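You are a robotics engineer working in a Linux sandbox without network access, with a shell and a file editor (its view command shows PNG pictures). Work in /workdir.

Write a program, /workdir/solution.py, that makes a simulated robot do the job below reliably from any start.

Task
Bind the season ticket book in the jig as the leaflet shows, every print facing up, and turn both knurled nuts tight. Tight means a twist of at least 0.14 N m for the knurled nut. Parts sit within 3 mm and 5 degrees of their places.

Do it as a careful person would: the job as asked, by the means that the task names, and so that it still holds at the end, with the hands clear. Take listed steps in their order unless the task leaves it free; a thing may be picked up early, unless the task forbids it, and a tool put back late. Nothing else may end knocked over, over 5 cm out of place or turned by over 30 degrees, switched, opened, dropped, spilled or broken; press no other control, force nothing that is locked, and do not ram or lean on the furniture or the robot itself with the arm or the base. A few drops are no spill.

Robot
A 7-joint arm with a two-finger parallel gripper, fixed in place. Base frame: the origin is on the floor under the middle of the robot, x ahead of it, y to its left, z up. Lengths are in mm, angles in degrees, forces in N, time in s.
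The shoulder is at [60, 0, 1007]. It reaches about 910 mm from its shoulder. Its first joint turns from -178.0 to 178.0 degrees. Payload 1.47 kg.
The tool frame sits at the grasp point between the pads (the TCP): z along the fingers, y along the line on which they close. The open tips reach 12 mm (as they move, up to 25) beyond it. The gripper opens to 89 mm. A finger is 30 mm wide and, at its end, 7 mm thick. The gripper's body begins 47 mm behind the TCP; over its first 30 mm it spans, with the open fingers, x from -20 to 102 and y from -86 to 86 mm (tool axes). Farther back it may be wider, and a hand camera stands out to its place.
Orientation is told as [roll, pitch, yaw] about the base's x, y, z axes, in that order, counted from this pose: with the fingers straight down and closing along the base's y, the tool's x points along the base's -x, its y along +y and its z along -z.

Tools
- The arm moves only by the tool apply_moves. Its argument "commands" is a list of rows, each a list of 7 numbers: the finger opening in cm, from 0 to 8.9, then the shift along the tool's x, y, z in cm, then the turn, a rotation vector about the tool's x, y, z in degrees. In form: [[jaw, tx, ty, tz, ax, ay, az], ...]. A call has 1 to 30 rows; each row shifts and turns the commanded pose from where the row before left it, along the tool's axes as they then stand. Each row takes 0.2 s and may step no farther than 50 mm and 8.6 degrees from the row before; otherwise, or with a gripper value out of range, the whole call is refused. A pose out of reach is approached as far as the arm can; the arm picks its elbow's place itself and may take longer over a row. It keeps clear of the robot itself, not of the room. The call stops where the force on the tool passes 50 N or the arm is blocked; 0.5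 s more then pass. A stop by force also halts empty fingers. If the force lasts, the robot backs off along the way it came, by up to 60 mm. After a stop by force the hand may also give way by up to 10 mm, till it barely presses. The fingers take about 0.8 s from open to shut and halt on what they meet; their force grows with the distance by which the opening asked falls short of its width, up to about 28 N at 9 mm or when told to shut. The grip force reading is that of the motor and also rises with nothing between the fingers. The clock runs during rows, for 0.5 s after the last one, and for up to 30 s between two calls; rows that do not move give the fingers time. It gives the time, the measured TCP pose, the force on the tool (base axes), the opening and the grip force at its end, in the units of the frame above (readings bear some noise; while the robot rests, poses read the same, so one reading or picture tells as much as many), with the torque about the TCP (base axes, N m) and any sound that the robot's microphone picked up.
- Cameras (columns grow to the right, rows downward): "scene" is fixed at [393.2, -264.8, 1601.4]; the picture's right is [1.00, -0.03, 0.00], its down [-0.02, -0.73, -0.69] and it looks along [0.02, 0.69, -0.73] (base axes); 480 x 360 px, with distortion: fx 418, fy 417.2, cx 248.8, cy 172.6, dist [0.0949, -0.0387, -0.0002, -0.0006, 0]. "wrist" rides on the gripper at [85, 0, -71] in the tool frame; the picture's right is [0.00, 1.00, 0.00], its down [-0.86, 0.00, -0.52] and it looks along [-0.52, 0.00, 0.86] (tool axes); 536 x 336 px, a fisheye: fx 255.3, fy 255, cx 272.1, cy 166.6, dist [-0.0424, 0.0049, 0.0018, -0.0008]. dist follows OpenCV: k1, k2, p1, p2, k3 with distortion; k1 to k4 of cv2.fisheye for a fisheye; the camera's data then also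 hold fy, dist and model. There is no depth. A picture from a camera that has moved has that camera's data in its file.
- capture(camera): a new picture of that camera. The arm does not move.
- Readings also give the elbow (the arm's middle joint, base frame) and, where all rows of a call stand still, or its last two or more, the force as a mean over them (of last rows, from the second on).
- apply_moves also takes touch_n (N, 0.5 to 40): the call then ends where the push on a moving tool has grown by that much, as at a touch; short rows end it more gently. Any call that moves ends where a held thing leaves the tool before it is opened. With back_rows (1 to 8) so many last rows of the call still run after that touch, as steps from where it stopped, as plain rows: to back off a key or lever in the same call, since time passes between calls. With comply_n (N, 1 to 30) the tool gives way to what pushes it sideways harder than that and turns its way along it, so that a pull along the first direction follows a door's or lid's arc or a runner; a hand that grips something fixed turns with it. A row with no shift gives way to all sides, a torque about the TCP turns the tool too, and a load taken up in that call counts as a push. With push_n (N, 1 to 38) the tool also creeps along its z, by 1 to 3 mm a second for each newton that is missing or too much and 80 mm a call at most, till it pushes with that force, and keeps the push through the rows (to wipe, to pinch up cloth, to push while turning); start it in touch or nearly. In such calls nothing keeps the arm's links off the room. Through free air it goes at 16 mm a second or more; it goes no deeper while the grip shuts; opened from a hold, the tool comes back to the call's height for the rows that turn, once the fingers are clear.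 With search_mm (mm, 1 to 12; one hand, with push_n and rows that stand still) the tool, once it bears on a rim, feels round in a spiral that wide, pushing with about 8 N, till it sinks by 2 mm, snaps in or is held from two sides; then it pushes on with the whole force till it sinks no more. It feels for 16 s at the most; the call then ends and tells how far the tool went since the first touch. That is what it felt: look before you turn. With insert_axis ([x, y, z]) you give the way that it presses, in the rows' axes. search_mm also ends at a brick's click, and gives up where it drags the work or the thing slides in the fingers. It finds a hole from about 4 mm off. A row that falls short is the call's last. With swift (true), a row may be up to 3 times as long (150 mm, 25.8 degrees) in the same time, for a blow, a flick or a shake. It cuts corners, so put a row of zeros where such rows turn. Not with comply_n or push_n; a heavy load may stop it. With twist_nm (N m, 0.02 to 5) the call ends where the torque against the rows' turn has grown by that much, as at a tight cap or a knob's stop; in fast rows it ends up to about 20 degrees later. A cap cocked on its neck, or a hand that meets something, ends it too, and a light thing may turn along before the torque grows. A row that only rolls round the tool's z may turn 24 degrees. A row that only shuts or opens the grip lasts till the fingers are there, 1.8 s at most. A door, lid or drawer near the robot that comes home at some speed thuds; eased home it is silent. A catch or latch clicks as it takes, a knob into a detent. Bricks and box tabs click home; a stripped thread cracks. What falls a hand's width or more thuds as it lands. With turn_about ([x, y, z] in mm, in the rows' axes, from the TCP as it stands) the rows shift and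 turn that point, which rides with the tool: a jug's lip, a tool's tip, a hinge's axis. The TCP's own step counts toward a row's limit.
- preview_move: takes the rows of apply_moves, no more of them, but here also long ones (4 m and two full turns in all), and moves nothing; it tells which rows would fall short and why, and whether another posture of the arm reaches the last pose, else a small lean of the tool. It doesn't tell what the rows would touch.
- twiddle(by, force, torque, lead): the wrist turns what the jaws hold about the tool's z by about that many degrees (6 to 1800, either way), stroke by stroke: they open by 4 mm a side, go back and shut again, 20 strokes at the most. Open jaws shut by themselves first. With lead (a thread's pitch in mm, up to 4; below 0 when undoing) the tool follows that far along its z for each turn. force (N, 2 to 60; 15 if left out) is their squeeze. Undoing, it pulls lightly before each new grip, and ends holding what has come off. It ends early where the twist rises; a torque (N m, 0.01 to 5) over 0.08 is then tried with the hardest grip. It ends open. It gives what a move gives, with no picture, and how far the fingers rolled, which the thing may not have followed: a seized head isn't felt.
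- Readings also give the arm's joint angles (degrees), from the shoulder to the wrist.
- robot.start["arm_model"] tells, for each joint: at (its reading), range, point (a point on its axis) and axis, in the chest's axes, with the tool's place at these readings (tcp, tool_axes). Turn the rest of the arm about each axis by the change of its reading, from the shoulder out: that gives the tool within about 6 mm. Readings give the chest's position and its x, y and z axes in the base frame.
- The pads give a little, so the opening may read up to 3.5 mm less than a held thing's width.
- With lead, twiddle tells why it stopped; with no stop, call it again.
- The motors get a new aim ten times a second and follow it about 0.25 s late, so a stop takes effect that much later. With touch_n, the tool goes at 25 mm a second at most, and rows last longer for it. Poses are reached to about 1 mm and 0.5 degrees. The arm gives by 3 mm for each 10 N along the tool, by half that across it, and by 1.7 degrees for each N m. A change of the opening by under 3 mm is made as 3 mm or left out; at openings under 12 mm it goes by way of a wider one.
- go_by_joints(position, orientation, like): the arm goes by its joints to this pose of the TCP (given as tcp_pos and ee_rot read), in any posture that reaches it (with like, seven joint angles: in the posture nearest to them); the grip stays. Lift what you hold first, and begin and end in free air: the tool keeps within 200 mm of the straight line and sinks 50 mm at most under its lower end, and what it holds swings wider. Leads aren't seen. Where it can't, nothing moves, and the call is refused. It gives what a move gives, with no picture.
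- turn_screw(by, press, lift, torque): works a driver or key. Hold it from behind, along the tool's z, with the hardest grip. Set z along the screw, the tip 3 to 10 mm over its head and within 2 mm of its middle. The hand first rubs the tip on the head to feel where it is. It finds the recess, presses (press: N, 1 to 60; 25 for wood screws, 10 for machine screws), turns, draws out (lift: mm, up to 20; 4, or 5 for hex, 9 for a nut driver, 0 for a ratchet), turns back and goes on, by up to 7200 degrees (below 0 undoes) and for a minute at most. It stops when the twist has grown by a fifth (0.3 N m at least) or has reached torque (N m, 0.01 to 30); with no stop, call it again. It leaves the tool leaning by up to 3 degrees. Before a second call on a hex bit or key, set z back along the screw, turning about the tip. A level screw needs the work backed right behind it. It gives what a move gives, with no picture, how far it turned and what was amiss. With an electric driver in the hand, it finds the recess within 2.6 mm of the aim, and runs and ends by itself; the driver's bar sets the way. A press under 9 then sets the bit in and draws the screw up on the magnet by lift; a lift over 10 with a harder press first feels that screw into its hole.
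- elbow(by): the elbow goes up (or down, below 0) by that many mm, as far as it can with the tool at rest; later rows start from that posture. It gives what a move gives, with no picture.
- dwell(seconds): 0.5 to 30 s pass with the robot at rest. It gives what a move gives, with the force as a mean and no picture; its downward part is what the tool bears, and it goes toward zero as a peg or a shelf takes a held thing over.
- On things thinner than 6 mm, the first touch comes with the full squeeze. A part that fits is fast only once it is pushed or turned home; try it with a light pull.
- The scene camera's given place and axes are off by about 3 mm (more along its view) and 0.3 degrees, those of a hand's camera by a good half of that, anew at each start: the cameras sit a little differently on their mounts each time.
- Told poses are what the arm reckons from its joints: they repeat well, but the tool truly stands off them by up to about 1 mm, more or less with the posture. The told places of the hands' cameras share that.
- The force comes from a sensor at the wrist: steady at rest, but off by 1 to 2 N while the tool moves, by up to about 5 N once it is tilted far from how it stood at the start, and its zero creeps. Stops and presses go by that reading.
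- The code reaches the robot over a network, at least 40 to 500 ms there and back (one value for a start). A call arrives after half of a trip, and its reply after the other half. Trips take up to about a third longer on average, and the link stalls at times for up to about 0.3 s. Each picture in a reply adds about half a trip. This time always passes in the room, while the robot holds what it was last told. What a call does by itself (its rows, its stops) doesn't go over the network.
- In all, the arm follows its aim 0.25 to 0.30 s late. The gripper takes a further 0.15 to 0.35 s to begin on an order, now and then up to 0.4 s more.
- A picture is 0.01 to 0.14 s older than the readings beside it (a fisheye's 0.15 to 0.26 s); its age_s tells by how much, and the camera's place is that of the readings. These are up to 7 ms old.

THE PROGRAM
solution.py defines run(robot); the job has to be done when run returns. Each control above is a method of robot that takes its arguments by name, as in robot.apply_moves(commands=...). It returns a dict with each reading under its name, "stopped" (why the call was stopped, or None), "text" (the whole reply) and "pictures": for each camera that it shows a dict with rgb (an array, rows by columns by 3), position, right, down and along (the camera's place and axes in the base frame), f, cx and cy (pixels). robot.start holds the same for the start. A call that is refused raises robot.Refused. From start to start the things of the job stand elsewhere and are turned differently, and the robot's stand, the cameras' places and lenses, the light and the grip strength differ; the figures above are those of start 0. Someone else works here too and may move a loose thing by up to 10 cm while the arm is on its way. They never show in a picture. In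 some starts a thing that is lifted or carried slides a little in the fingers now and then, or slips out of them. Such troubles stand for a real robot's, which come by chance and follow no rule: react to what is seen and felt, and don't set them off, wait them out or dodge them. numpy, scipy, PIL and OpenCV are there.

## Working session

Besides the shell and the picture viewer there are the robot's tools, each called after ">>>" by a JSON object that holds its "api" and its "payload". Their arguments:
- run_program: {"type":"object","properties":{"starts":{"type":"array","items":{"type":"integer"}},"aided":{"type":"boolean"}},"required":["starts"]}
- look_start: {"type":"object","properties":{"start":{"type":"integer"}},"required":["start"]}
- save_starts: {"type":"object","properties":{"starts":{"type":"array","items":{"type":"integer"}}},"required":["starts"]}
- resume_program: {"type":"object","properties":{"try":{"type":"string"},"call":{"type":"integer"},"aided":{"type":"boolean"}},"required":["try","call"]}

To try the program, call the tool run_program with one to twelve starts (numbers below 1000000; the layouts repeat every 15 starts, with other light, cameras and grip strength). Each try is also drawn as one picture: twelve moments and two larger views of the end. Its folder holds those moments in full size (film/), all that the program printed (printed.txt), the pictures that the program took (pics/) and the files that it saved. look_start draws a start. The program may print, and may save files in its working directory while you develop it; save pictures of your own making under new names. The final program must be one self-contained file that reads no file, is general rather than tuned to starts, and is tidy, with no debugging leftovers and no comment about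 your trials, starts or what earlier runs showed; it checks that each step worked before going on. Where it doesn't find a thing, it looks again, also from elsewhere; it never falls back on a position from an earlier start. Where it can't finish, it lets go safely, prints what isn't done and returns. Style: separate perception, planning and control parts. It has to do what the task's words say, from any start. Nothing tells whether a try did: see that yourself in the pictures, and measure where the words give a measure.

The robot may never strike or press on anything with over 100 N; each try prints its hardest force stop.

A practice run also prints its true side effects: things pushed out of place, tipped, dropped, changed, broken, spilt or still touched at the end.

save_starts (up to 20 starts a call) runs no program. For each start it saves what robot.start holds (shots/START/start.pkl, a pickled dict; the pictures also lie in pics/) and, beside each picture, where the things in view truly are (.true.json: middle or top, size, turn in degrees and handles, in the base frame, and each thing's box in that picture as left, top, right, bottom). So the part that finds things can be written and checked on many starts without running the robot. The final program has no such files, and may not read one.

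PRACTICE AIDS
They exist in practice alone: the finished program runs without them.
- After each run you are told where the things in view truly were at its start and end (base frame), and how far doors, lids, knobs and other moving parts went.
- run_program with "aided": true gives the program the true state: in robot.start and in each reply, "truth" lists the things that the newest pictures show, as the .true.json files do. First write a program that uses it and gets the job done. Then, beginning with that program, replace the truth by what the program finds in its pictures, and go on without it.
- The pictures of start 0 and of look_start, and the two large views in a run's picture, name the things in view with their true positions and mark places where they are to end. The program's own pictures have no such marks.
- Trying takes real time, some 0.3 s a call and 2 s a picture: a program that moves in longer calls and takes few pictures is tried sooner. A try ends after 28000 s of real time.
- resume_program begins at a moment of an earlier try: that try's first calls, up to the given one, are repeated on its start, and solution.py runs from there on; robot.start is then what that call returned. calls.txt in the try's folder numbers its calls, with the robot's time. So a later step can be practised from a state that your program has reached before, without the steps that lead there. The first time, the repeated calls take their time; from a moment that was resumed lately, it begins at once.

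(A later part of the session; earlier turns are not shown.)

View /workdir/v/all_s.png

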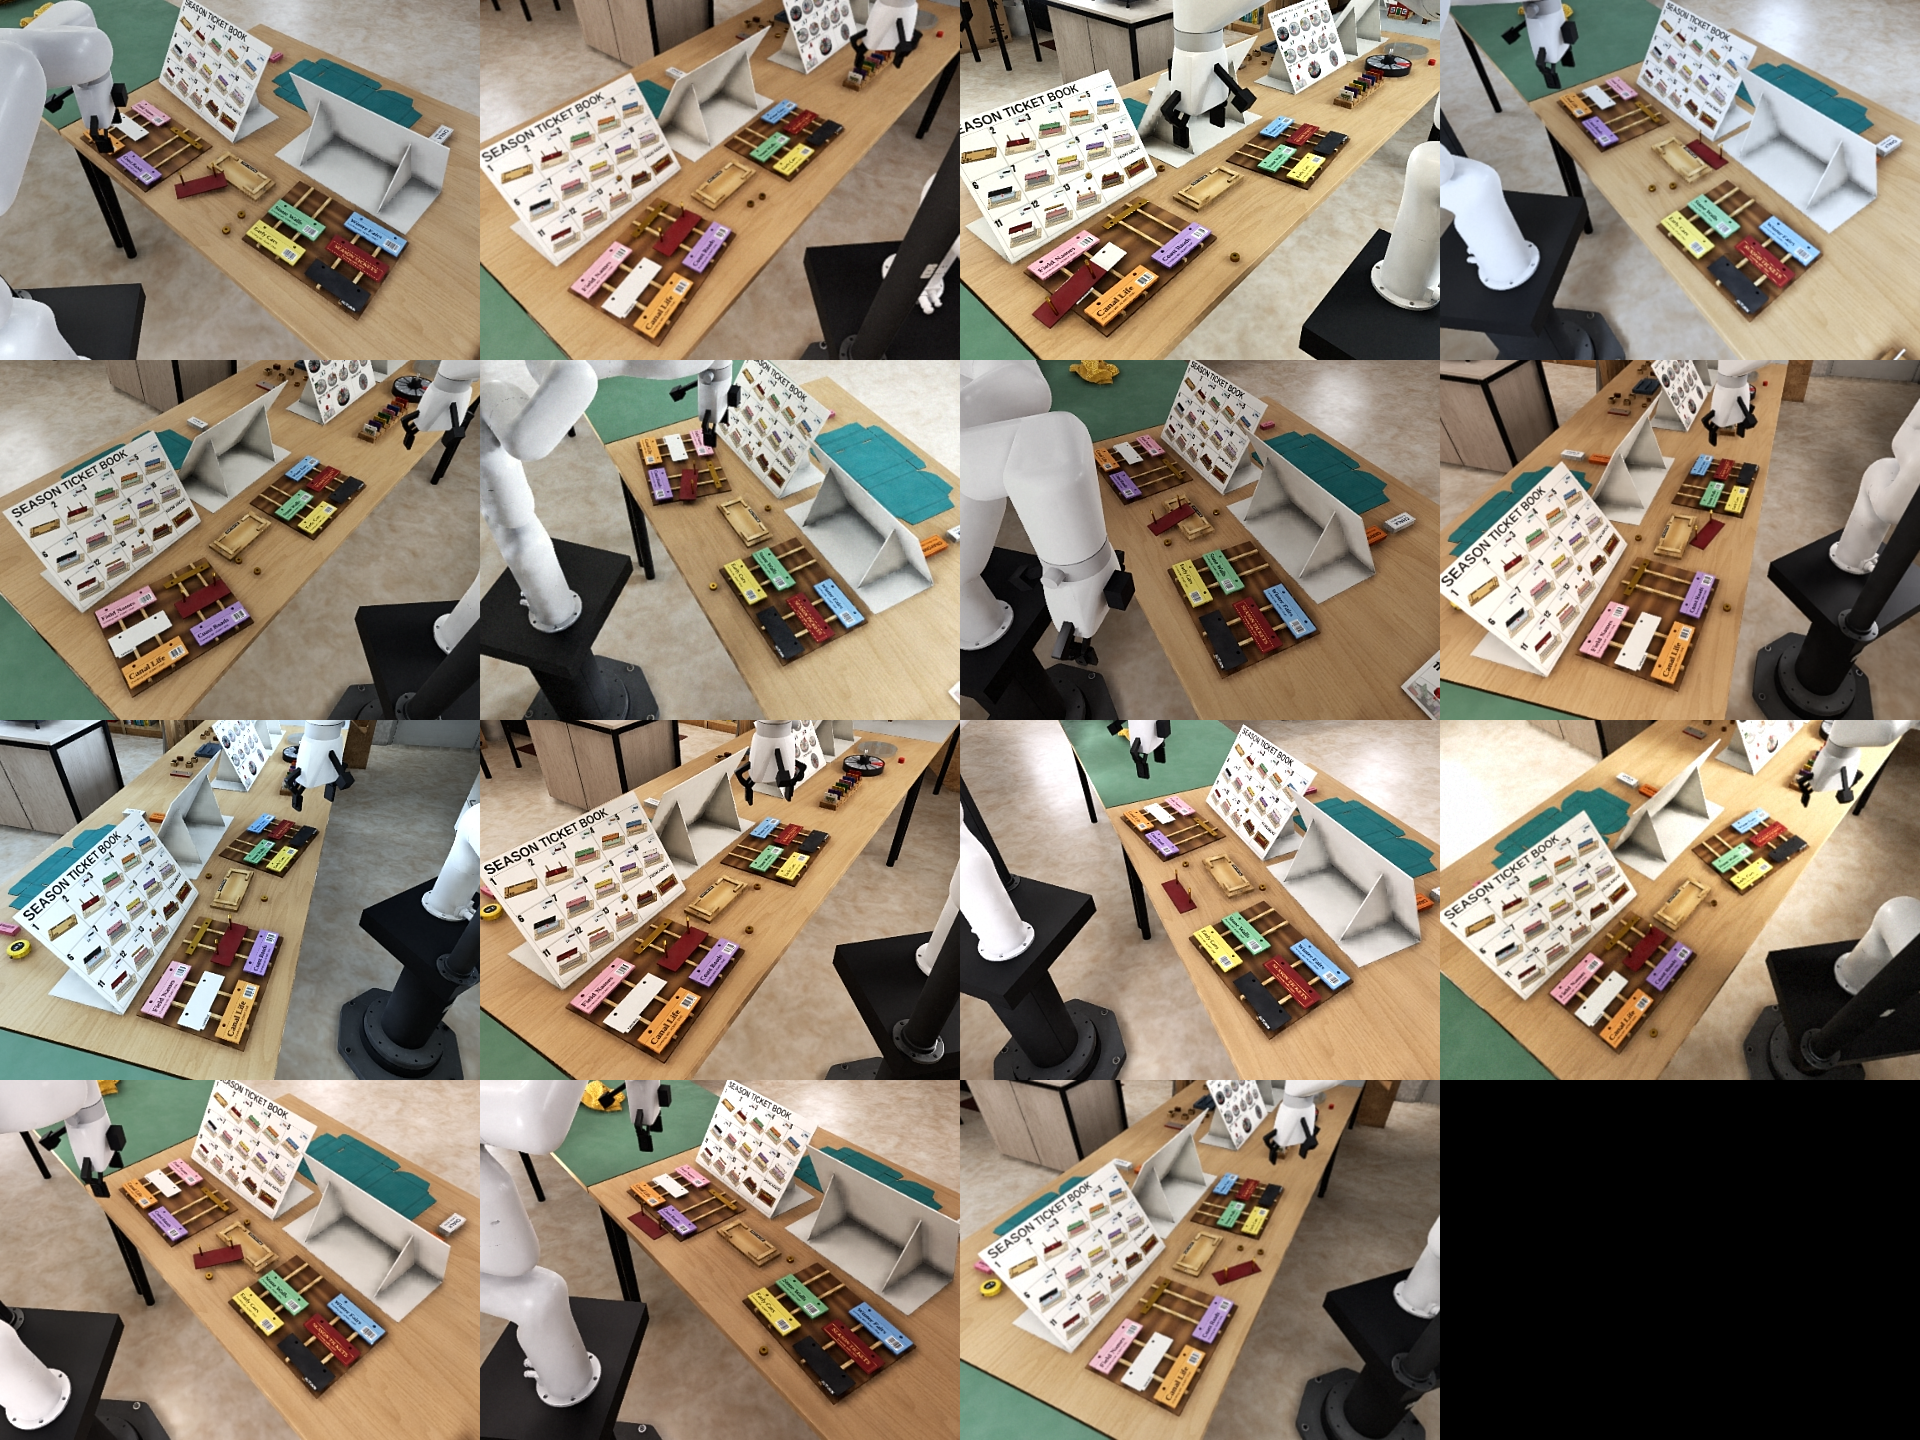

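View /workdir/v/s0.png

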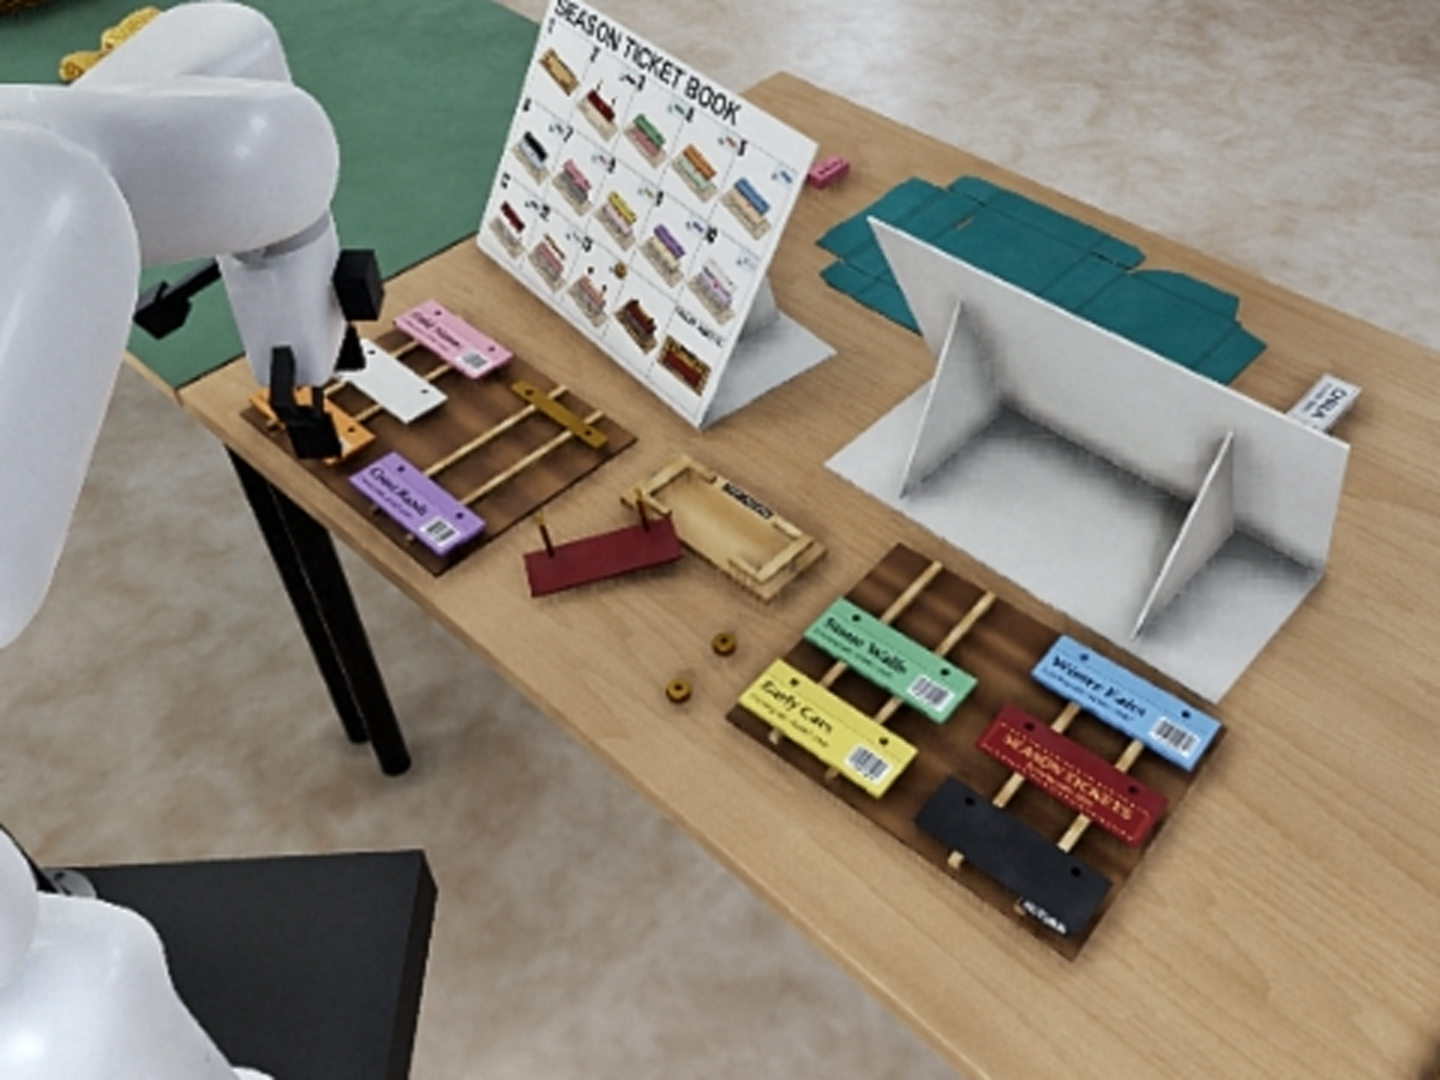

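View /workdir/v/s2.png

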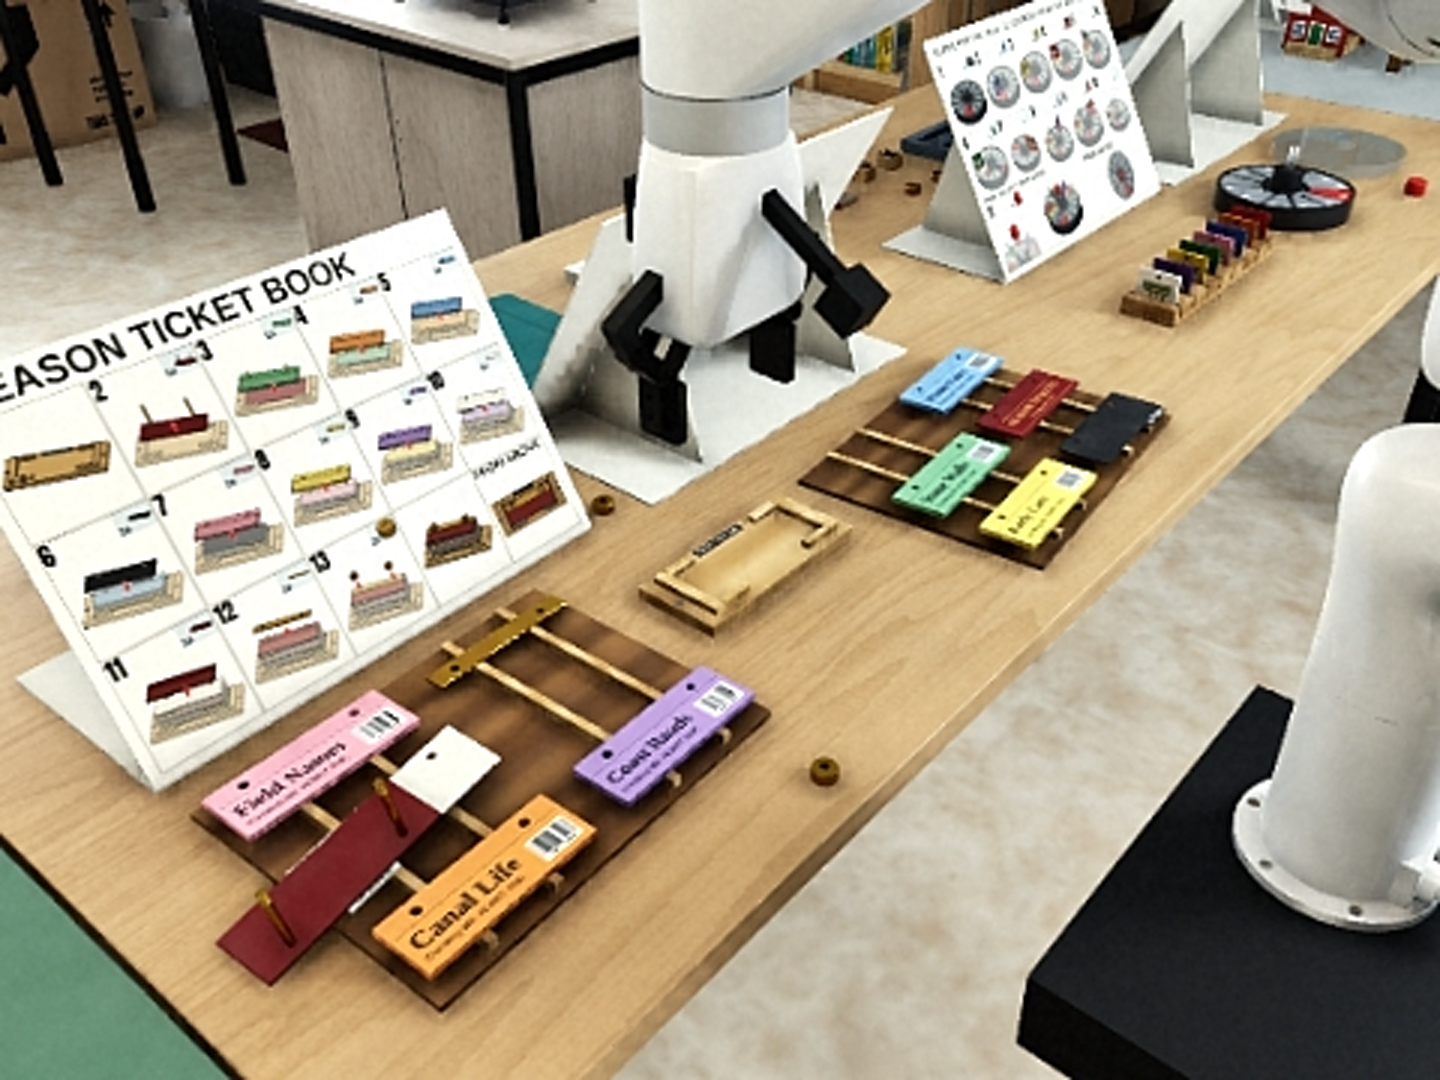

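View /workdir/v/s13.png

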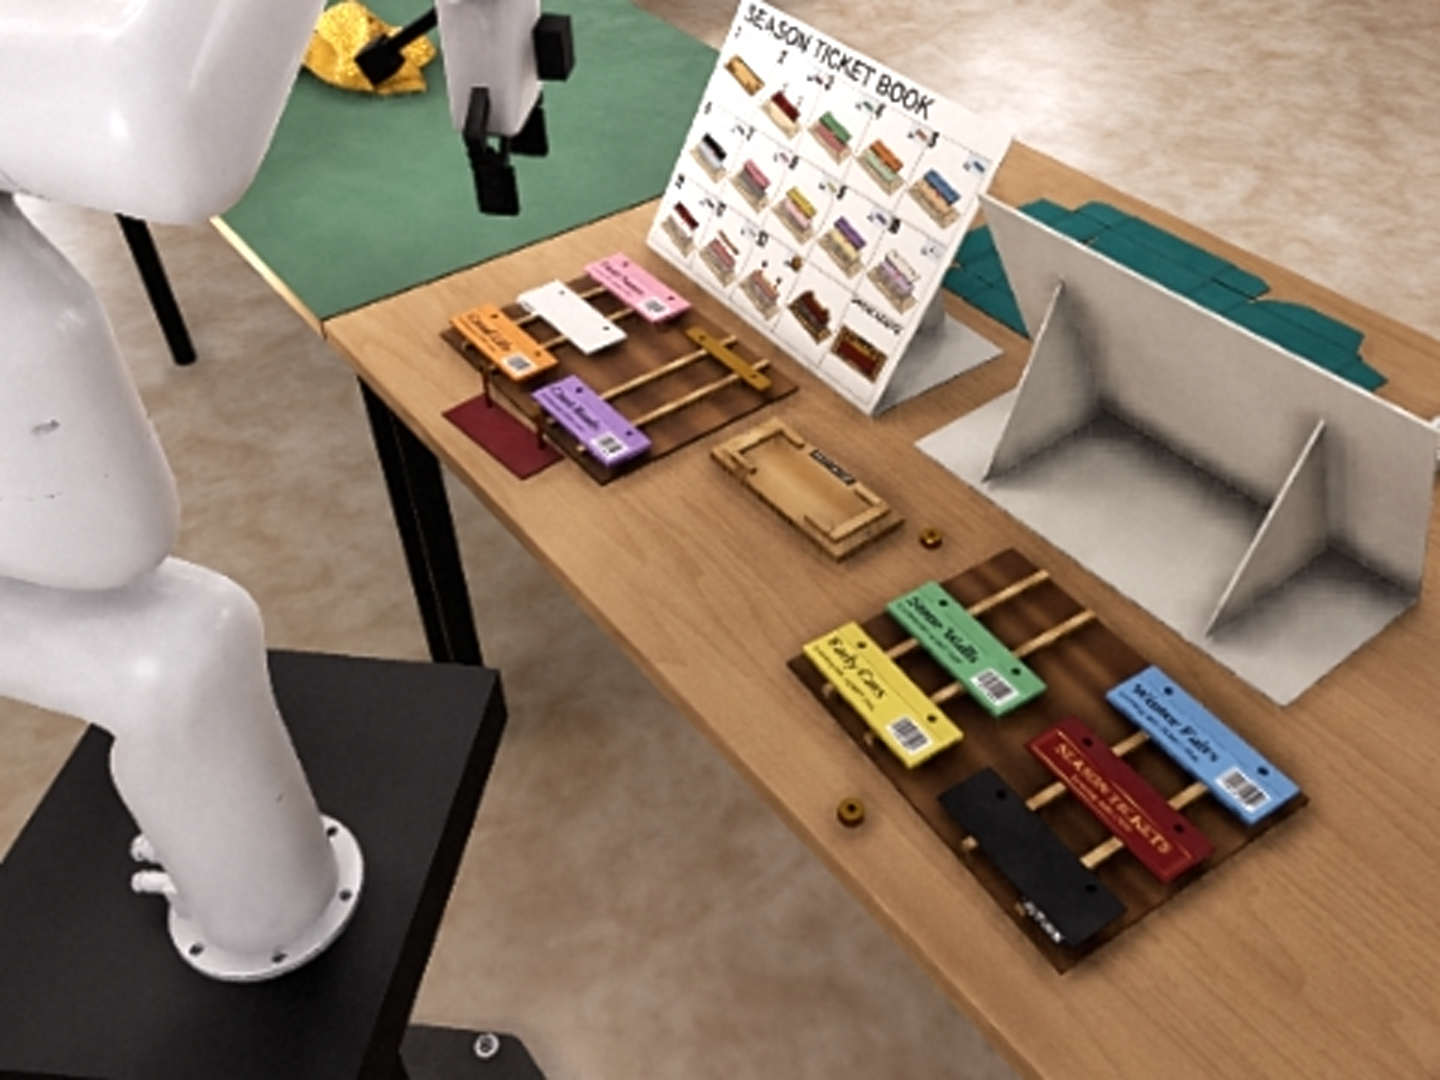

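View /workdir/v/all_w.png

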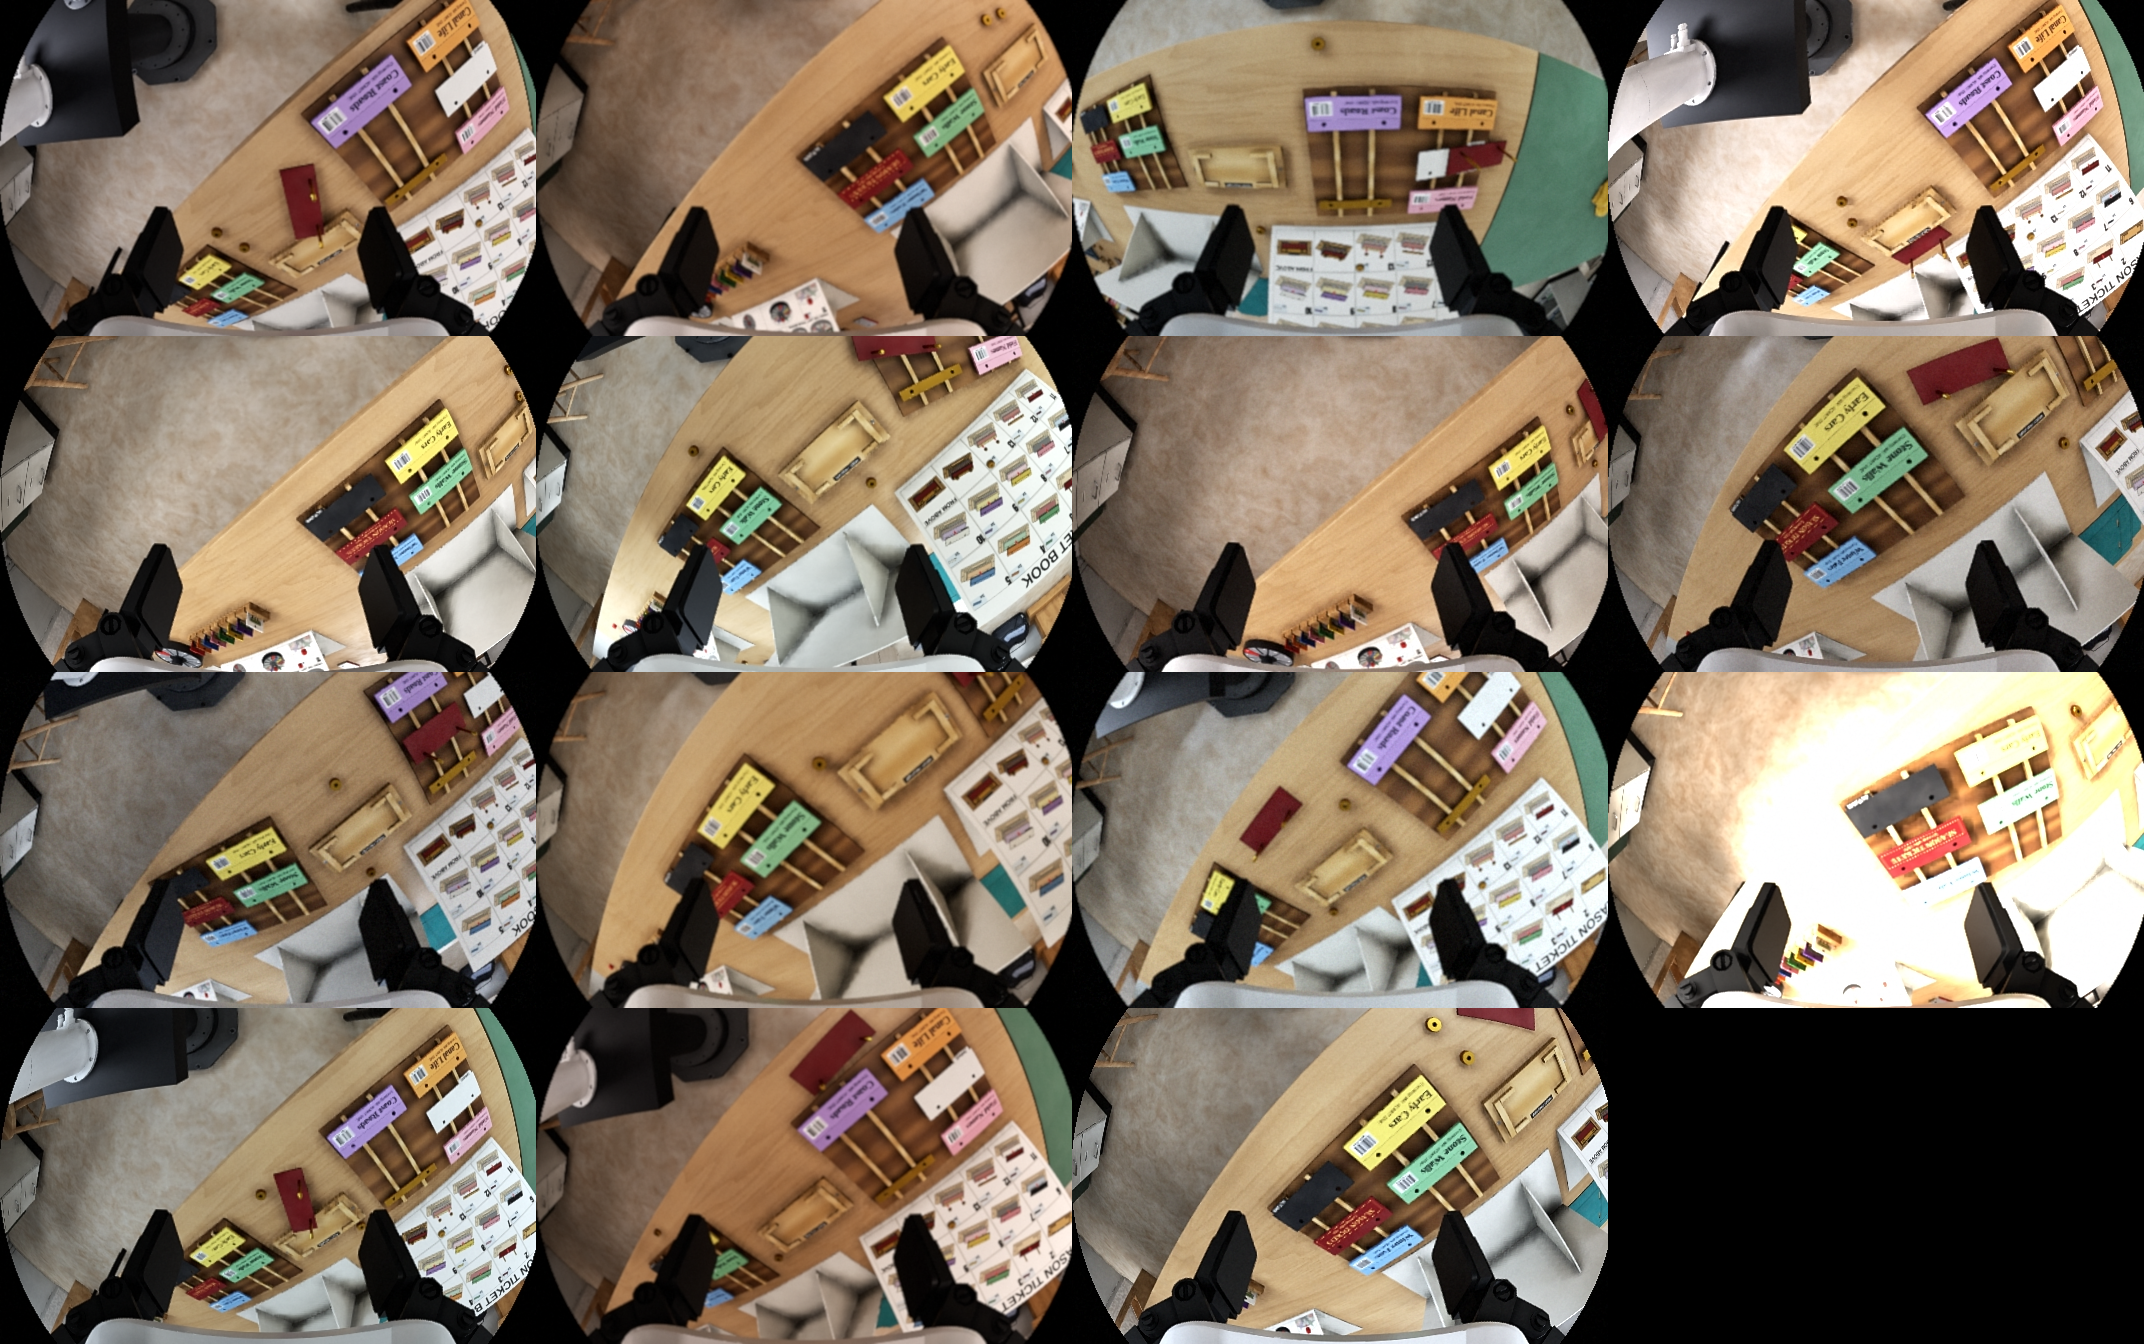

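```bash
mkdir -p /workdir/dev; cd /workdir/dev; cat > base.py <<'E'
import numpy as np, cv2, pickle, time
from scipy.spatial.transform import Rotation as Rot
R0 = np.diag([-1.0, 1.0, -1.0])
def rz(d):
    a=np.radians(d); c,s=np.cos(a),np.sin(a)
    return np.array([[c,-s,0],[s,c,0],[0,0,1.0]])
def rpy(e):
    return Rot.from_euler('xyz', e, degrees=True).as_matrix() @ R0
def down(yaw): return rz(yaw) @ R0
class Cam:
    def __init__(s,p):
        s.rgb=p.get('rgb'); s.pos=np.array(p['position'],float)
        M=np.array([p['right'],p['down'],p['along']],float)
        u,_,vt=np.linalg.svd(M); s.M=u@vt
        s.f=p['f']; s.fy=p.get('fy',p['f']); s.cx=p['cx']; s.cy=p['cy']
        s.dist=np.array(p.get('dist',[0]*5),float); s.fish=p.get('model')=='fisheye'
    def project(s,P):
        P=np.asarray(P,float); q=(P-s.pos)@s.M.T; k=s.dist
        if s.fish:
            r=np.hypot(q[...,0],q[...,1])+1e-9; t=np.arctan2(r,q[...,2]); t2=t*t
            d=t*(1+t2*(k[0]+t2*(k[1]+t2*(k[2]+t2*k[3]))))/r
            x,y=q[...,0]*d,q[...,1]*d
        else:
            a,b=q[...,0]/q[...,2],q[...,1]/q[...,2]; r2=a*a+b*b
            g=1+r2*(k[0]+r2*(k[1]+r2*k[4]))
            x=a*g+2*k[2]*a*b+k[3]*(r2+2*a*a); y=b*g+k[2]*(r2+2*b*b)+2*k[3]*a*b
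        return np.stack([s.f*x+s.cx,s.fy*y+s.cy],-1)
    def ray(s,uv):
        uv=np.asarray(uv,float); x=(uv[...,0]-s.cx)/s.f; y=(uv[...,1]-s.cy)/s.fy; k=s.dist
        if s.fish:
            d=np.hypot(x,y)+1e-9; t=d.copy()
            for _ in range(12):
                t2=t*t; t=d/(1+t2*(k[0]+t2*(k[1]+t2*(k[2]+t2*k[3]))))
            q=np.stack([x/d*np.sin(t),y/d*np.sin(t),np.cos(t)],-1)
        else:
            a,b=x.copy(),y.copy()
            for _ in range(12):
                r2=a*a+b*b; g=1+r2*(k[0]+r2*(k[1]+r2*k[4]))
                a,b=(x-2*k[2]*a*b-k[3]*(r2+2*a*a))/g,(y-k[2]*(r2+2*b*b)-2*k[3]*a*b)/g
            q=np.stack([a,b,np.ones_like(a)],-1); q/=np.linalg.norm(q,axis=-1,keepdims=True)
        return q@s.M
    def onz(s,uv,z):
        d=s.ray(uv); return s.pos+d*((z-s.pos[2])/d[...,2])[...,None]
    def ortho(s,c,yaw,w,h,res,z):
        xs=(np.arange(int(w/res))+.5)*res-w/2; ys=h/2-(np.arange(int(h/res))+.5)*res
        X,Y=np.meshgrid(xs,ys); P=np.stack([X,Y,0*X],-1)@rz(yaw).T+[c[0],c[1],z]
        uv=s.project(P).astype(np.float32)
        return cv2.remap(s.rgb,uv[...,0],uv[...,1],cv2.INTER_CUBIC)
class Arm:
    def __init__(s,robot):
        s.r=robot; s.log=[]; s.n=0; s.take(robot.start); s.jaw=89
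    def take(s,rep):
        s.rep=rep; s.p=np.array(rep['tcp_pos'],float); s.R=rpy(rep['ee_rot']); return rep
    def rows(s,p0,R0_,p,R,jaw,step=40,turn=8):
        rv=Rot.from_matrix(R0_.T@R).as_rotvec(degrees=True)
        n=int(max(1,np.ceil(np.linalg.norm(p-p0)/step),np.ceil(np.linalg.norm(rv)/turn)))
        out=[]; Rc=R0_.copy(); dR=Rot.from_rotvec(rv/n,degrees=True).as_matrix()
        for i in range(n):
            d=Rc.T@((p-p0)/n); out.append([jaw/10,*(d/10),*(rv/n)]); Rc=Rc@dR
        return [[float(v) for v in r] for r in out]
    def go(s,p,R=None,jaw=None,step=40,hold=0,**kw):
        if jaw is not None: s.jaw=jaw
        R=s.R if R is None else R; p=np.array(p,float)
        rows=s.rows(s.p,s.R,p,R,s.jaw,step)+[[s.jaw/10,0,0,0,0,0,0]]*hold
        for i in range(0,len(rows),30):
            s.take(s.r.apply_moves(commands=rows[i:i+30],**kw))
        print('go',np.round(p,1),'->',s.p,s.rep['ee_rot'],'F',s.rep['wrist_force'],'w',s.rep['grip_width'],s.rep['gripper_force'],'stop',s.rep['stopped'],'t',s.rep['time_s'],list(s.rep.get('pictures',{})))
        return s.rep
    def snap(s,name,cam='wrist'):
        rep=s.r.capture(camera=cam)
        pickle.dump(dict(rep),open(f'{name}.pkl','wb'))
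        return Cam(rep['pictures'][cam])
E
python3 - <<'E'
import sys; sys.path.insert(0,'/workdir/dev')
from base import *
d=pickle.load(open('/workdir/shots/0/start.pkl','rb'))
c=Cam(d['pictures']['scene'])
for uv in [(683,455),(620,500),(768,598),(828,545),(478,245),(700,428)]:
    print(uv,c.onz((np.array(uv)-1)/3,745))
E
```

```text
(683, 455) [356.92057841 630.45615237 745.        ]
(620, 500) [297.3781317 570.3030114 745.       ]
(768, 598) [433.00901995 444.97035588 745.        ]
(828, 545) [490.82218639 506.59791273 745.        ]
(478, 245) [116.31314446 992.14974568 745.        ]
(700, 428) [373.84529789 669.25420206 745.        ]
```

```bash
cd /workdir/dev; cat > e1.py <<'E'
def run(robot):
    a=Arm(robot)
    print(robot.start.get('truth'))
    J=np.array([394,538,0.])
    # jig from above, camera along the long axis
    a.go([330,480,960],down(47)); print(a.rep['text']); a.snap('j0')
    a.go(J+[0,0,860],down(47)); a.snap('j1')
    a.go(J+[0,0,860],down(-43)); a.snap('j2')
    a.go(J+[0,0,820],down(-43)); a.snap('j3')
    a.go(J+[0,0,820],down(47)); a.snap('j4')
    a.go([300,500,960],down(39))
    fw=np.array([np.cos(np.radians(39)),np.sin(np.radians(39)),0]); sd=np.array([-fw[1],fw[0],0])
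    Rl=Rot.from_rotvec(-sd*30,degrees=True).as_matrix()@down(39)
    n=np.array([-0.71,-0.57,0.41]); up=np.cross(sd,n); up*=np.sign(up[2])
    C=np.array([292,868,872.])
    k=0
    for ds,du in [(0,60),(-110,60),(-110,-10),(0,-10),(110,-10),(110,60)]:
        a.go(C+n*85+sd*ds+up*du,Rl); a.snap(f'l{k}'); k+=1
    a.go([200,600,1000],down(39))
E
cat base.py e1.py > ../solution.py
```

```text
(no output)
```

>>> {"api": "run_program", "payload": {"starts": [0], "aided": true}}

```text
start 0: the program ran to its end; ended at 25 s after 24 calls; force stops 0; side effects: none; picture: runs/003_start0/film.png
truly, at the start (base frame, mm): back cover middle [284.0, 500.0, 776.0], turned 13.0 degrees; green ticket pad middle [532.0, 367.0, 758.0], turned -42.0 degrees; orange ticket pad middle [-9.0, 687.0, 758.0], turned -45.0 degrees; blue ticket pad middle [717.0, 319.0, 758.0], turned -42.0 degrees; black divider middle [599.0, 186.0, 756.0], turned -42.0 degrees; pink ticket pad middle [115.0, 810.0, 758.0], turned -45.0 degrees; yellow ticket pad middle [474.0, 302.0, 758.0], turned -42.0 degrees; purple ticket pad middle [111.0, 567.0, 758.0], turned -45.0 degrees; white divider middle [51.0, 746.0, 756.0], turned -45.0 degrees; front cover middle [659.0, 254.0, 756.0], turned -42.0 degrees; binding strap middle [235.0, 689.0, 756.0], turned -45.0 degrees; knurled nut middle [355.0, 349.0, 745.0], turned 116.0 degrees; knurled nut middle [394.0, 397.0, 745.0], turned -77.0 degrees; ribbed board middle [113.0, 688.0, 747.0], turned -45.0 degrees
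truly, at the end (base frame, mm): back cover middle [284.0, 500.0, 776.0], turned 13.0 degrees; green ticket pad middle [532.0, 367.0, 758.0], turned -42.0 degrees; orange ticket pad middle [-9.0, 687.0, 758.0], turned -45.0 degrees; blue ticket pad middle [717.0, 319.0, 758.0], turned -42.0 degrees; black divider middle [599.0, 186.0, 756.0], turned -42.0 degrees; pink ticket pad middle [115.0, 810.0, 758.0], turned -45.0 degrees; yellow ticket pad middle [474.0, 302.0, 758.0], turned -42.0 degrees; purple ticket pad middle [111.0, 567.0, 758.0], turned -45.0 degrees; white divider middle [51.0, 746.0, 756.0], turned -45.0 degrees; front cover middle [659.0, 254.0, 756.0], turned -42.0 degrees; binding strap middle [235.0, 689.0, 756.0], turned -45.0 degrees; knurled nut middle [355.0, 349.0, 745.0], turned 116.0 degrees; knurled nut middle [394.0, 397.0, 745.0], turned -77.0 degrees; ribbed board middle [113.0, 688.0, 747.0], turned -45.0 degrees; ticket book leaflet middle [322.0, 898.0, 873.0], turned -52.0 degrees
truly, parts that move: teal box right front ear turns from 90 (shut) to 0 (open) degrees: -0 at the start, -0 to -0 on the way, -0 at the end
 'foot_top_z': [755.0, 758.0]}, {'name': 'binding strap', 'centre': [235.0, 689.0, 756.0], 'size': [132.0, 18.0, 3.0], 'yaw': -45.0, 'tilt': 0, 'foot_top_z': [755.0, 758.0]}, {'name': 'knurled nut', 'centre': [355.0, 349.0, 745.0], 'size': [20.0, 20.0, 11.0], 'yaw': 116.0, 'tilt': 0, 'foot_top_z': [740.0, 751.0]}, {'name': 'knurled nut', 'centre': [394.0, 397.0, 745.0], 'size': [20.0, 20.0, 11.0], 'yaw': -77.0, 'tilt': 0, 'foot_top_z': [740.0, 751.0]}, {'name': 'ribbed board', 'centre': [113.0, 688.0, 747.0], 'size': [320.0, 250.0, 15.0], 'yaw': -45.0, 'tilt': 0, 'foot_top_z': [740.0, 755.0]}]
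go [330. 480. 960.] -> [330.2 479.6 959.5] [-0.1, 0.4, 46.9] F [0.3, 0.1, -0.5] w 88.8 0.0 stop None t 1.9 []
time_s: 1.9
tcp_pos: [330.2, 479.6, 959.5]
ee_rot: [-0.1, 0.4, 46.9]
wrist_force: [0.3, 0.1, -0.5]
moment: [-0.01, 0.05, 0.0]
grip_width: 88.8
gripper_force: 0.0
joint angles: [63.9, 16.1, -3.7, 97.7, 1.1, 66.6, -167.0]
elbow: [121.1, 117.0, 1274.2]
joints allow a turn about the tool's z of: [360.0, -10.0]
chest position: [0.1, 0.0, 1006.9]
chest axes: [[1.0, -0.0001, 0.0], [0.0001, 1.0, 0.0], [0.0, 0.0, 1.0]]
go [394. 538. 860.] -> [393.7 539.  861.5] [-0.1, -0.4, 46.8] F [-0.1, 0.3, -0.4] w 88.8 0.0 stop None t 4.2 []
go [394. 538. 860.] -> [394.4 538.3 860.1] [-0.1, -0.1, -42.7] F [-0.2, 0.3, -0.4] w 88.8 0.1 stop None t 8.1 []
go [394. 538. 820.] -> [393.7 537.3 819.7] [0.1, 0.2, -43.2] F [0.2, 0.1, 0.0] w 88.8 0.0 stop None t 9.1 []
go [394. 538. 820.] -> [393.7 539.1 820.1] [-0.1, -0.2, 47.3] F [0.0, 0.0, -0.1] w 88.8 0.1 stop None t 12.2 []
go [300. 500. 960.] -> [300.8 499.4 960.5] [-0.1, 0.2, 39.1] F [-0.5, 0.4, 0.0] w 88.8 0.0 stop None t 14.1 []
go [250.8 835.  961.5] -> [264.  748.4 961.7] [0.3, -22.3, 38.7] F [-0.1, -1.2, -0.2] w 88.8 0.0 stop None t 16.2 []
go [320.  749.5 961.5] -> [319.2 749.3 960.8] [-0.2, -29.7, 39.4] F [-0.6, -0.5, -1.3] w 88.8 0.0 stop None t 17.4 []
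go [297.7 731.5 897.7] -> [298.  731.7 897.6] [0.2, -30.1, 38.7] F [-0.1, -0.9, -0.7] w 88.8 0.1 stop None t 18.8 []
go [228.5 817.  897.7] -> [251.2 786.4 896.8] [0.1, -30.0, 39.0] F [-0.4, -1.4, -1.3] w 88.8 0.0 stop None t 20.1 []
go [159.2 902.5 897.7] -> [249.6 786.5 897.5] [0.1, -30.0, 39.0] F [-0.4, -1.0, -0.9] w 88.8 0.1 stop None t 21.0 []
go [181.5 920.5 961.5] -> [249.6 786.7 897.8] [0.1, -30.0, 39.0] F [-0.2, -1.2, -1.0] w 88.8 0.0 stop None t 21.9 []
go [ 200.  600. 1000.] -> [200.  599.9 998.5] [-0.1, -0.1, 39.0] F [0.2, 0.1, -0.2] w 88.8 0.1 stop None t 24.7 []
```

```bash
cd /workdir; ls -R runs/003_start0; cat runs/003_start0/calls.txt | head -30; cat > dev/show.py <<'E'
import sys,pickle,cv2,numpy as np
def load(f):
    d=pickle.load(open(f,'rb')); p=d['pictures']; return list(p.values())[0] if len(p)==1 else p['wrist']
if __name__=='__main__':
    out,sc,cols=sys.argv[1],float(sys.argv[2]),int(sys.argv[3])
    ims=[cv2.resize((load(f)['rgb'][...,::-1] if f.endswith('pkl') else cv2.imread(f)),(int(536*sc),int(336*sc)),interpolation=cv2.INTER_CUBIC) for f in sys.argv[4:]]
    while len(ims)%cols: ims.append(ims[0]*0)
    cv2.imwrite(out,np.vstack([np.hstack(ims[i:i+cols]) for i in range(0,len(ims),cols)]))
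E
python3 dev/show.py v/a.png 2 2 runs/003_start0/j[1-4].pkl; python3 dev/show.py v/b.png 2 2 runs/003_start0/l[0-3].pkl
```

```text
runs/003_start0:
calls.txt
film
film.png
j0.pkl
j1.pkl
j2.pkl
j3.pkl
j4.pkl
l0.pkl
l1.pkl
l2.pkl
l3.pkl
l4.pkl
l5.pkl
pics
printed.txt
solution.py

runs/003_start0/film:
00_0s.png
01_0s.png
02_8s.png
03_8s.png
04_8s.png
05_14s.png
06_14s.png
07_20s.png
08_20s.png
09_20s.png
10_25s.png
11_25s.png

runs/003_start0/pics:
000_scene.json
000_scene.png
000_wrist.json
000_wrist.png
002_wrist.json
002_wrist.png
004_wrist.json
004_wrist.png
007_wrist.json
007_wrist.png
009_wrist.json
009_wrist.png
011_wrist.json
011_wrist.png
015_wrist.json
015_wrist.png
017_wrist.json
017_wrist.png
019_wrist.json
019_wrist.png
022_wrist.json
022_wrist.png
024_wrist.json
024_wrist.png
026_wrist.json
026_wrist.png
1 1.9 s apply_moves
2 2.0 s capture
3 4.2 s apply_moves
4 4.2 s capture
5 8.1 s apply_moves
6 8.1 s capture
7 9.1 s apply_moves
8 9.2 s capture
9 12.2 s apply_moves
10 12.3 s capture
11 14.1 s apply_moves
12 16.2 s apply_moves
13 16.3 s capture
14 17.4 s apply_moves
15 17.4 s capture
16 18.8 s apply_moves
17 18.8 s capture
18 20.1 s apply_moves
19 20.2 s capture
20 21.0 s apply_moves
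21 21.1 s capture
22 21.9 s apply_moves
23 22.0 s capture
24 24.7 s apply_moves
```

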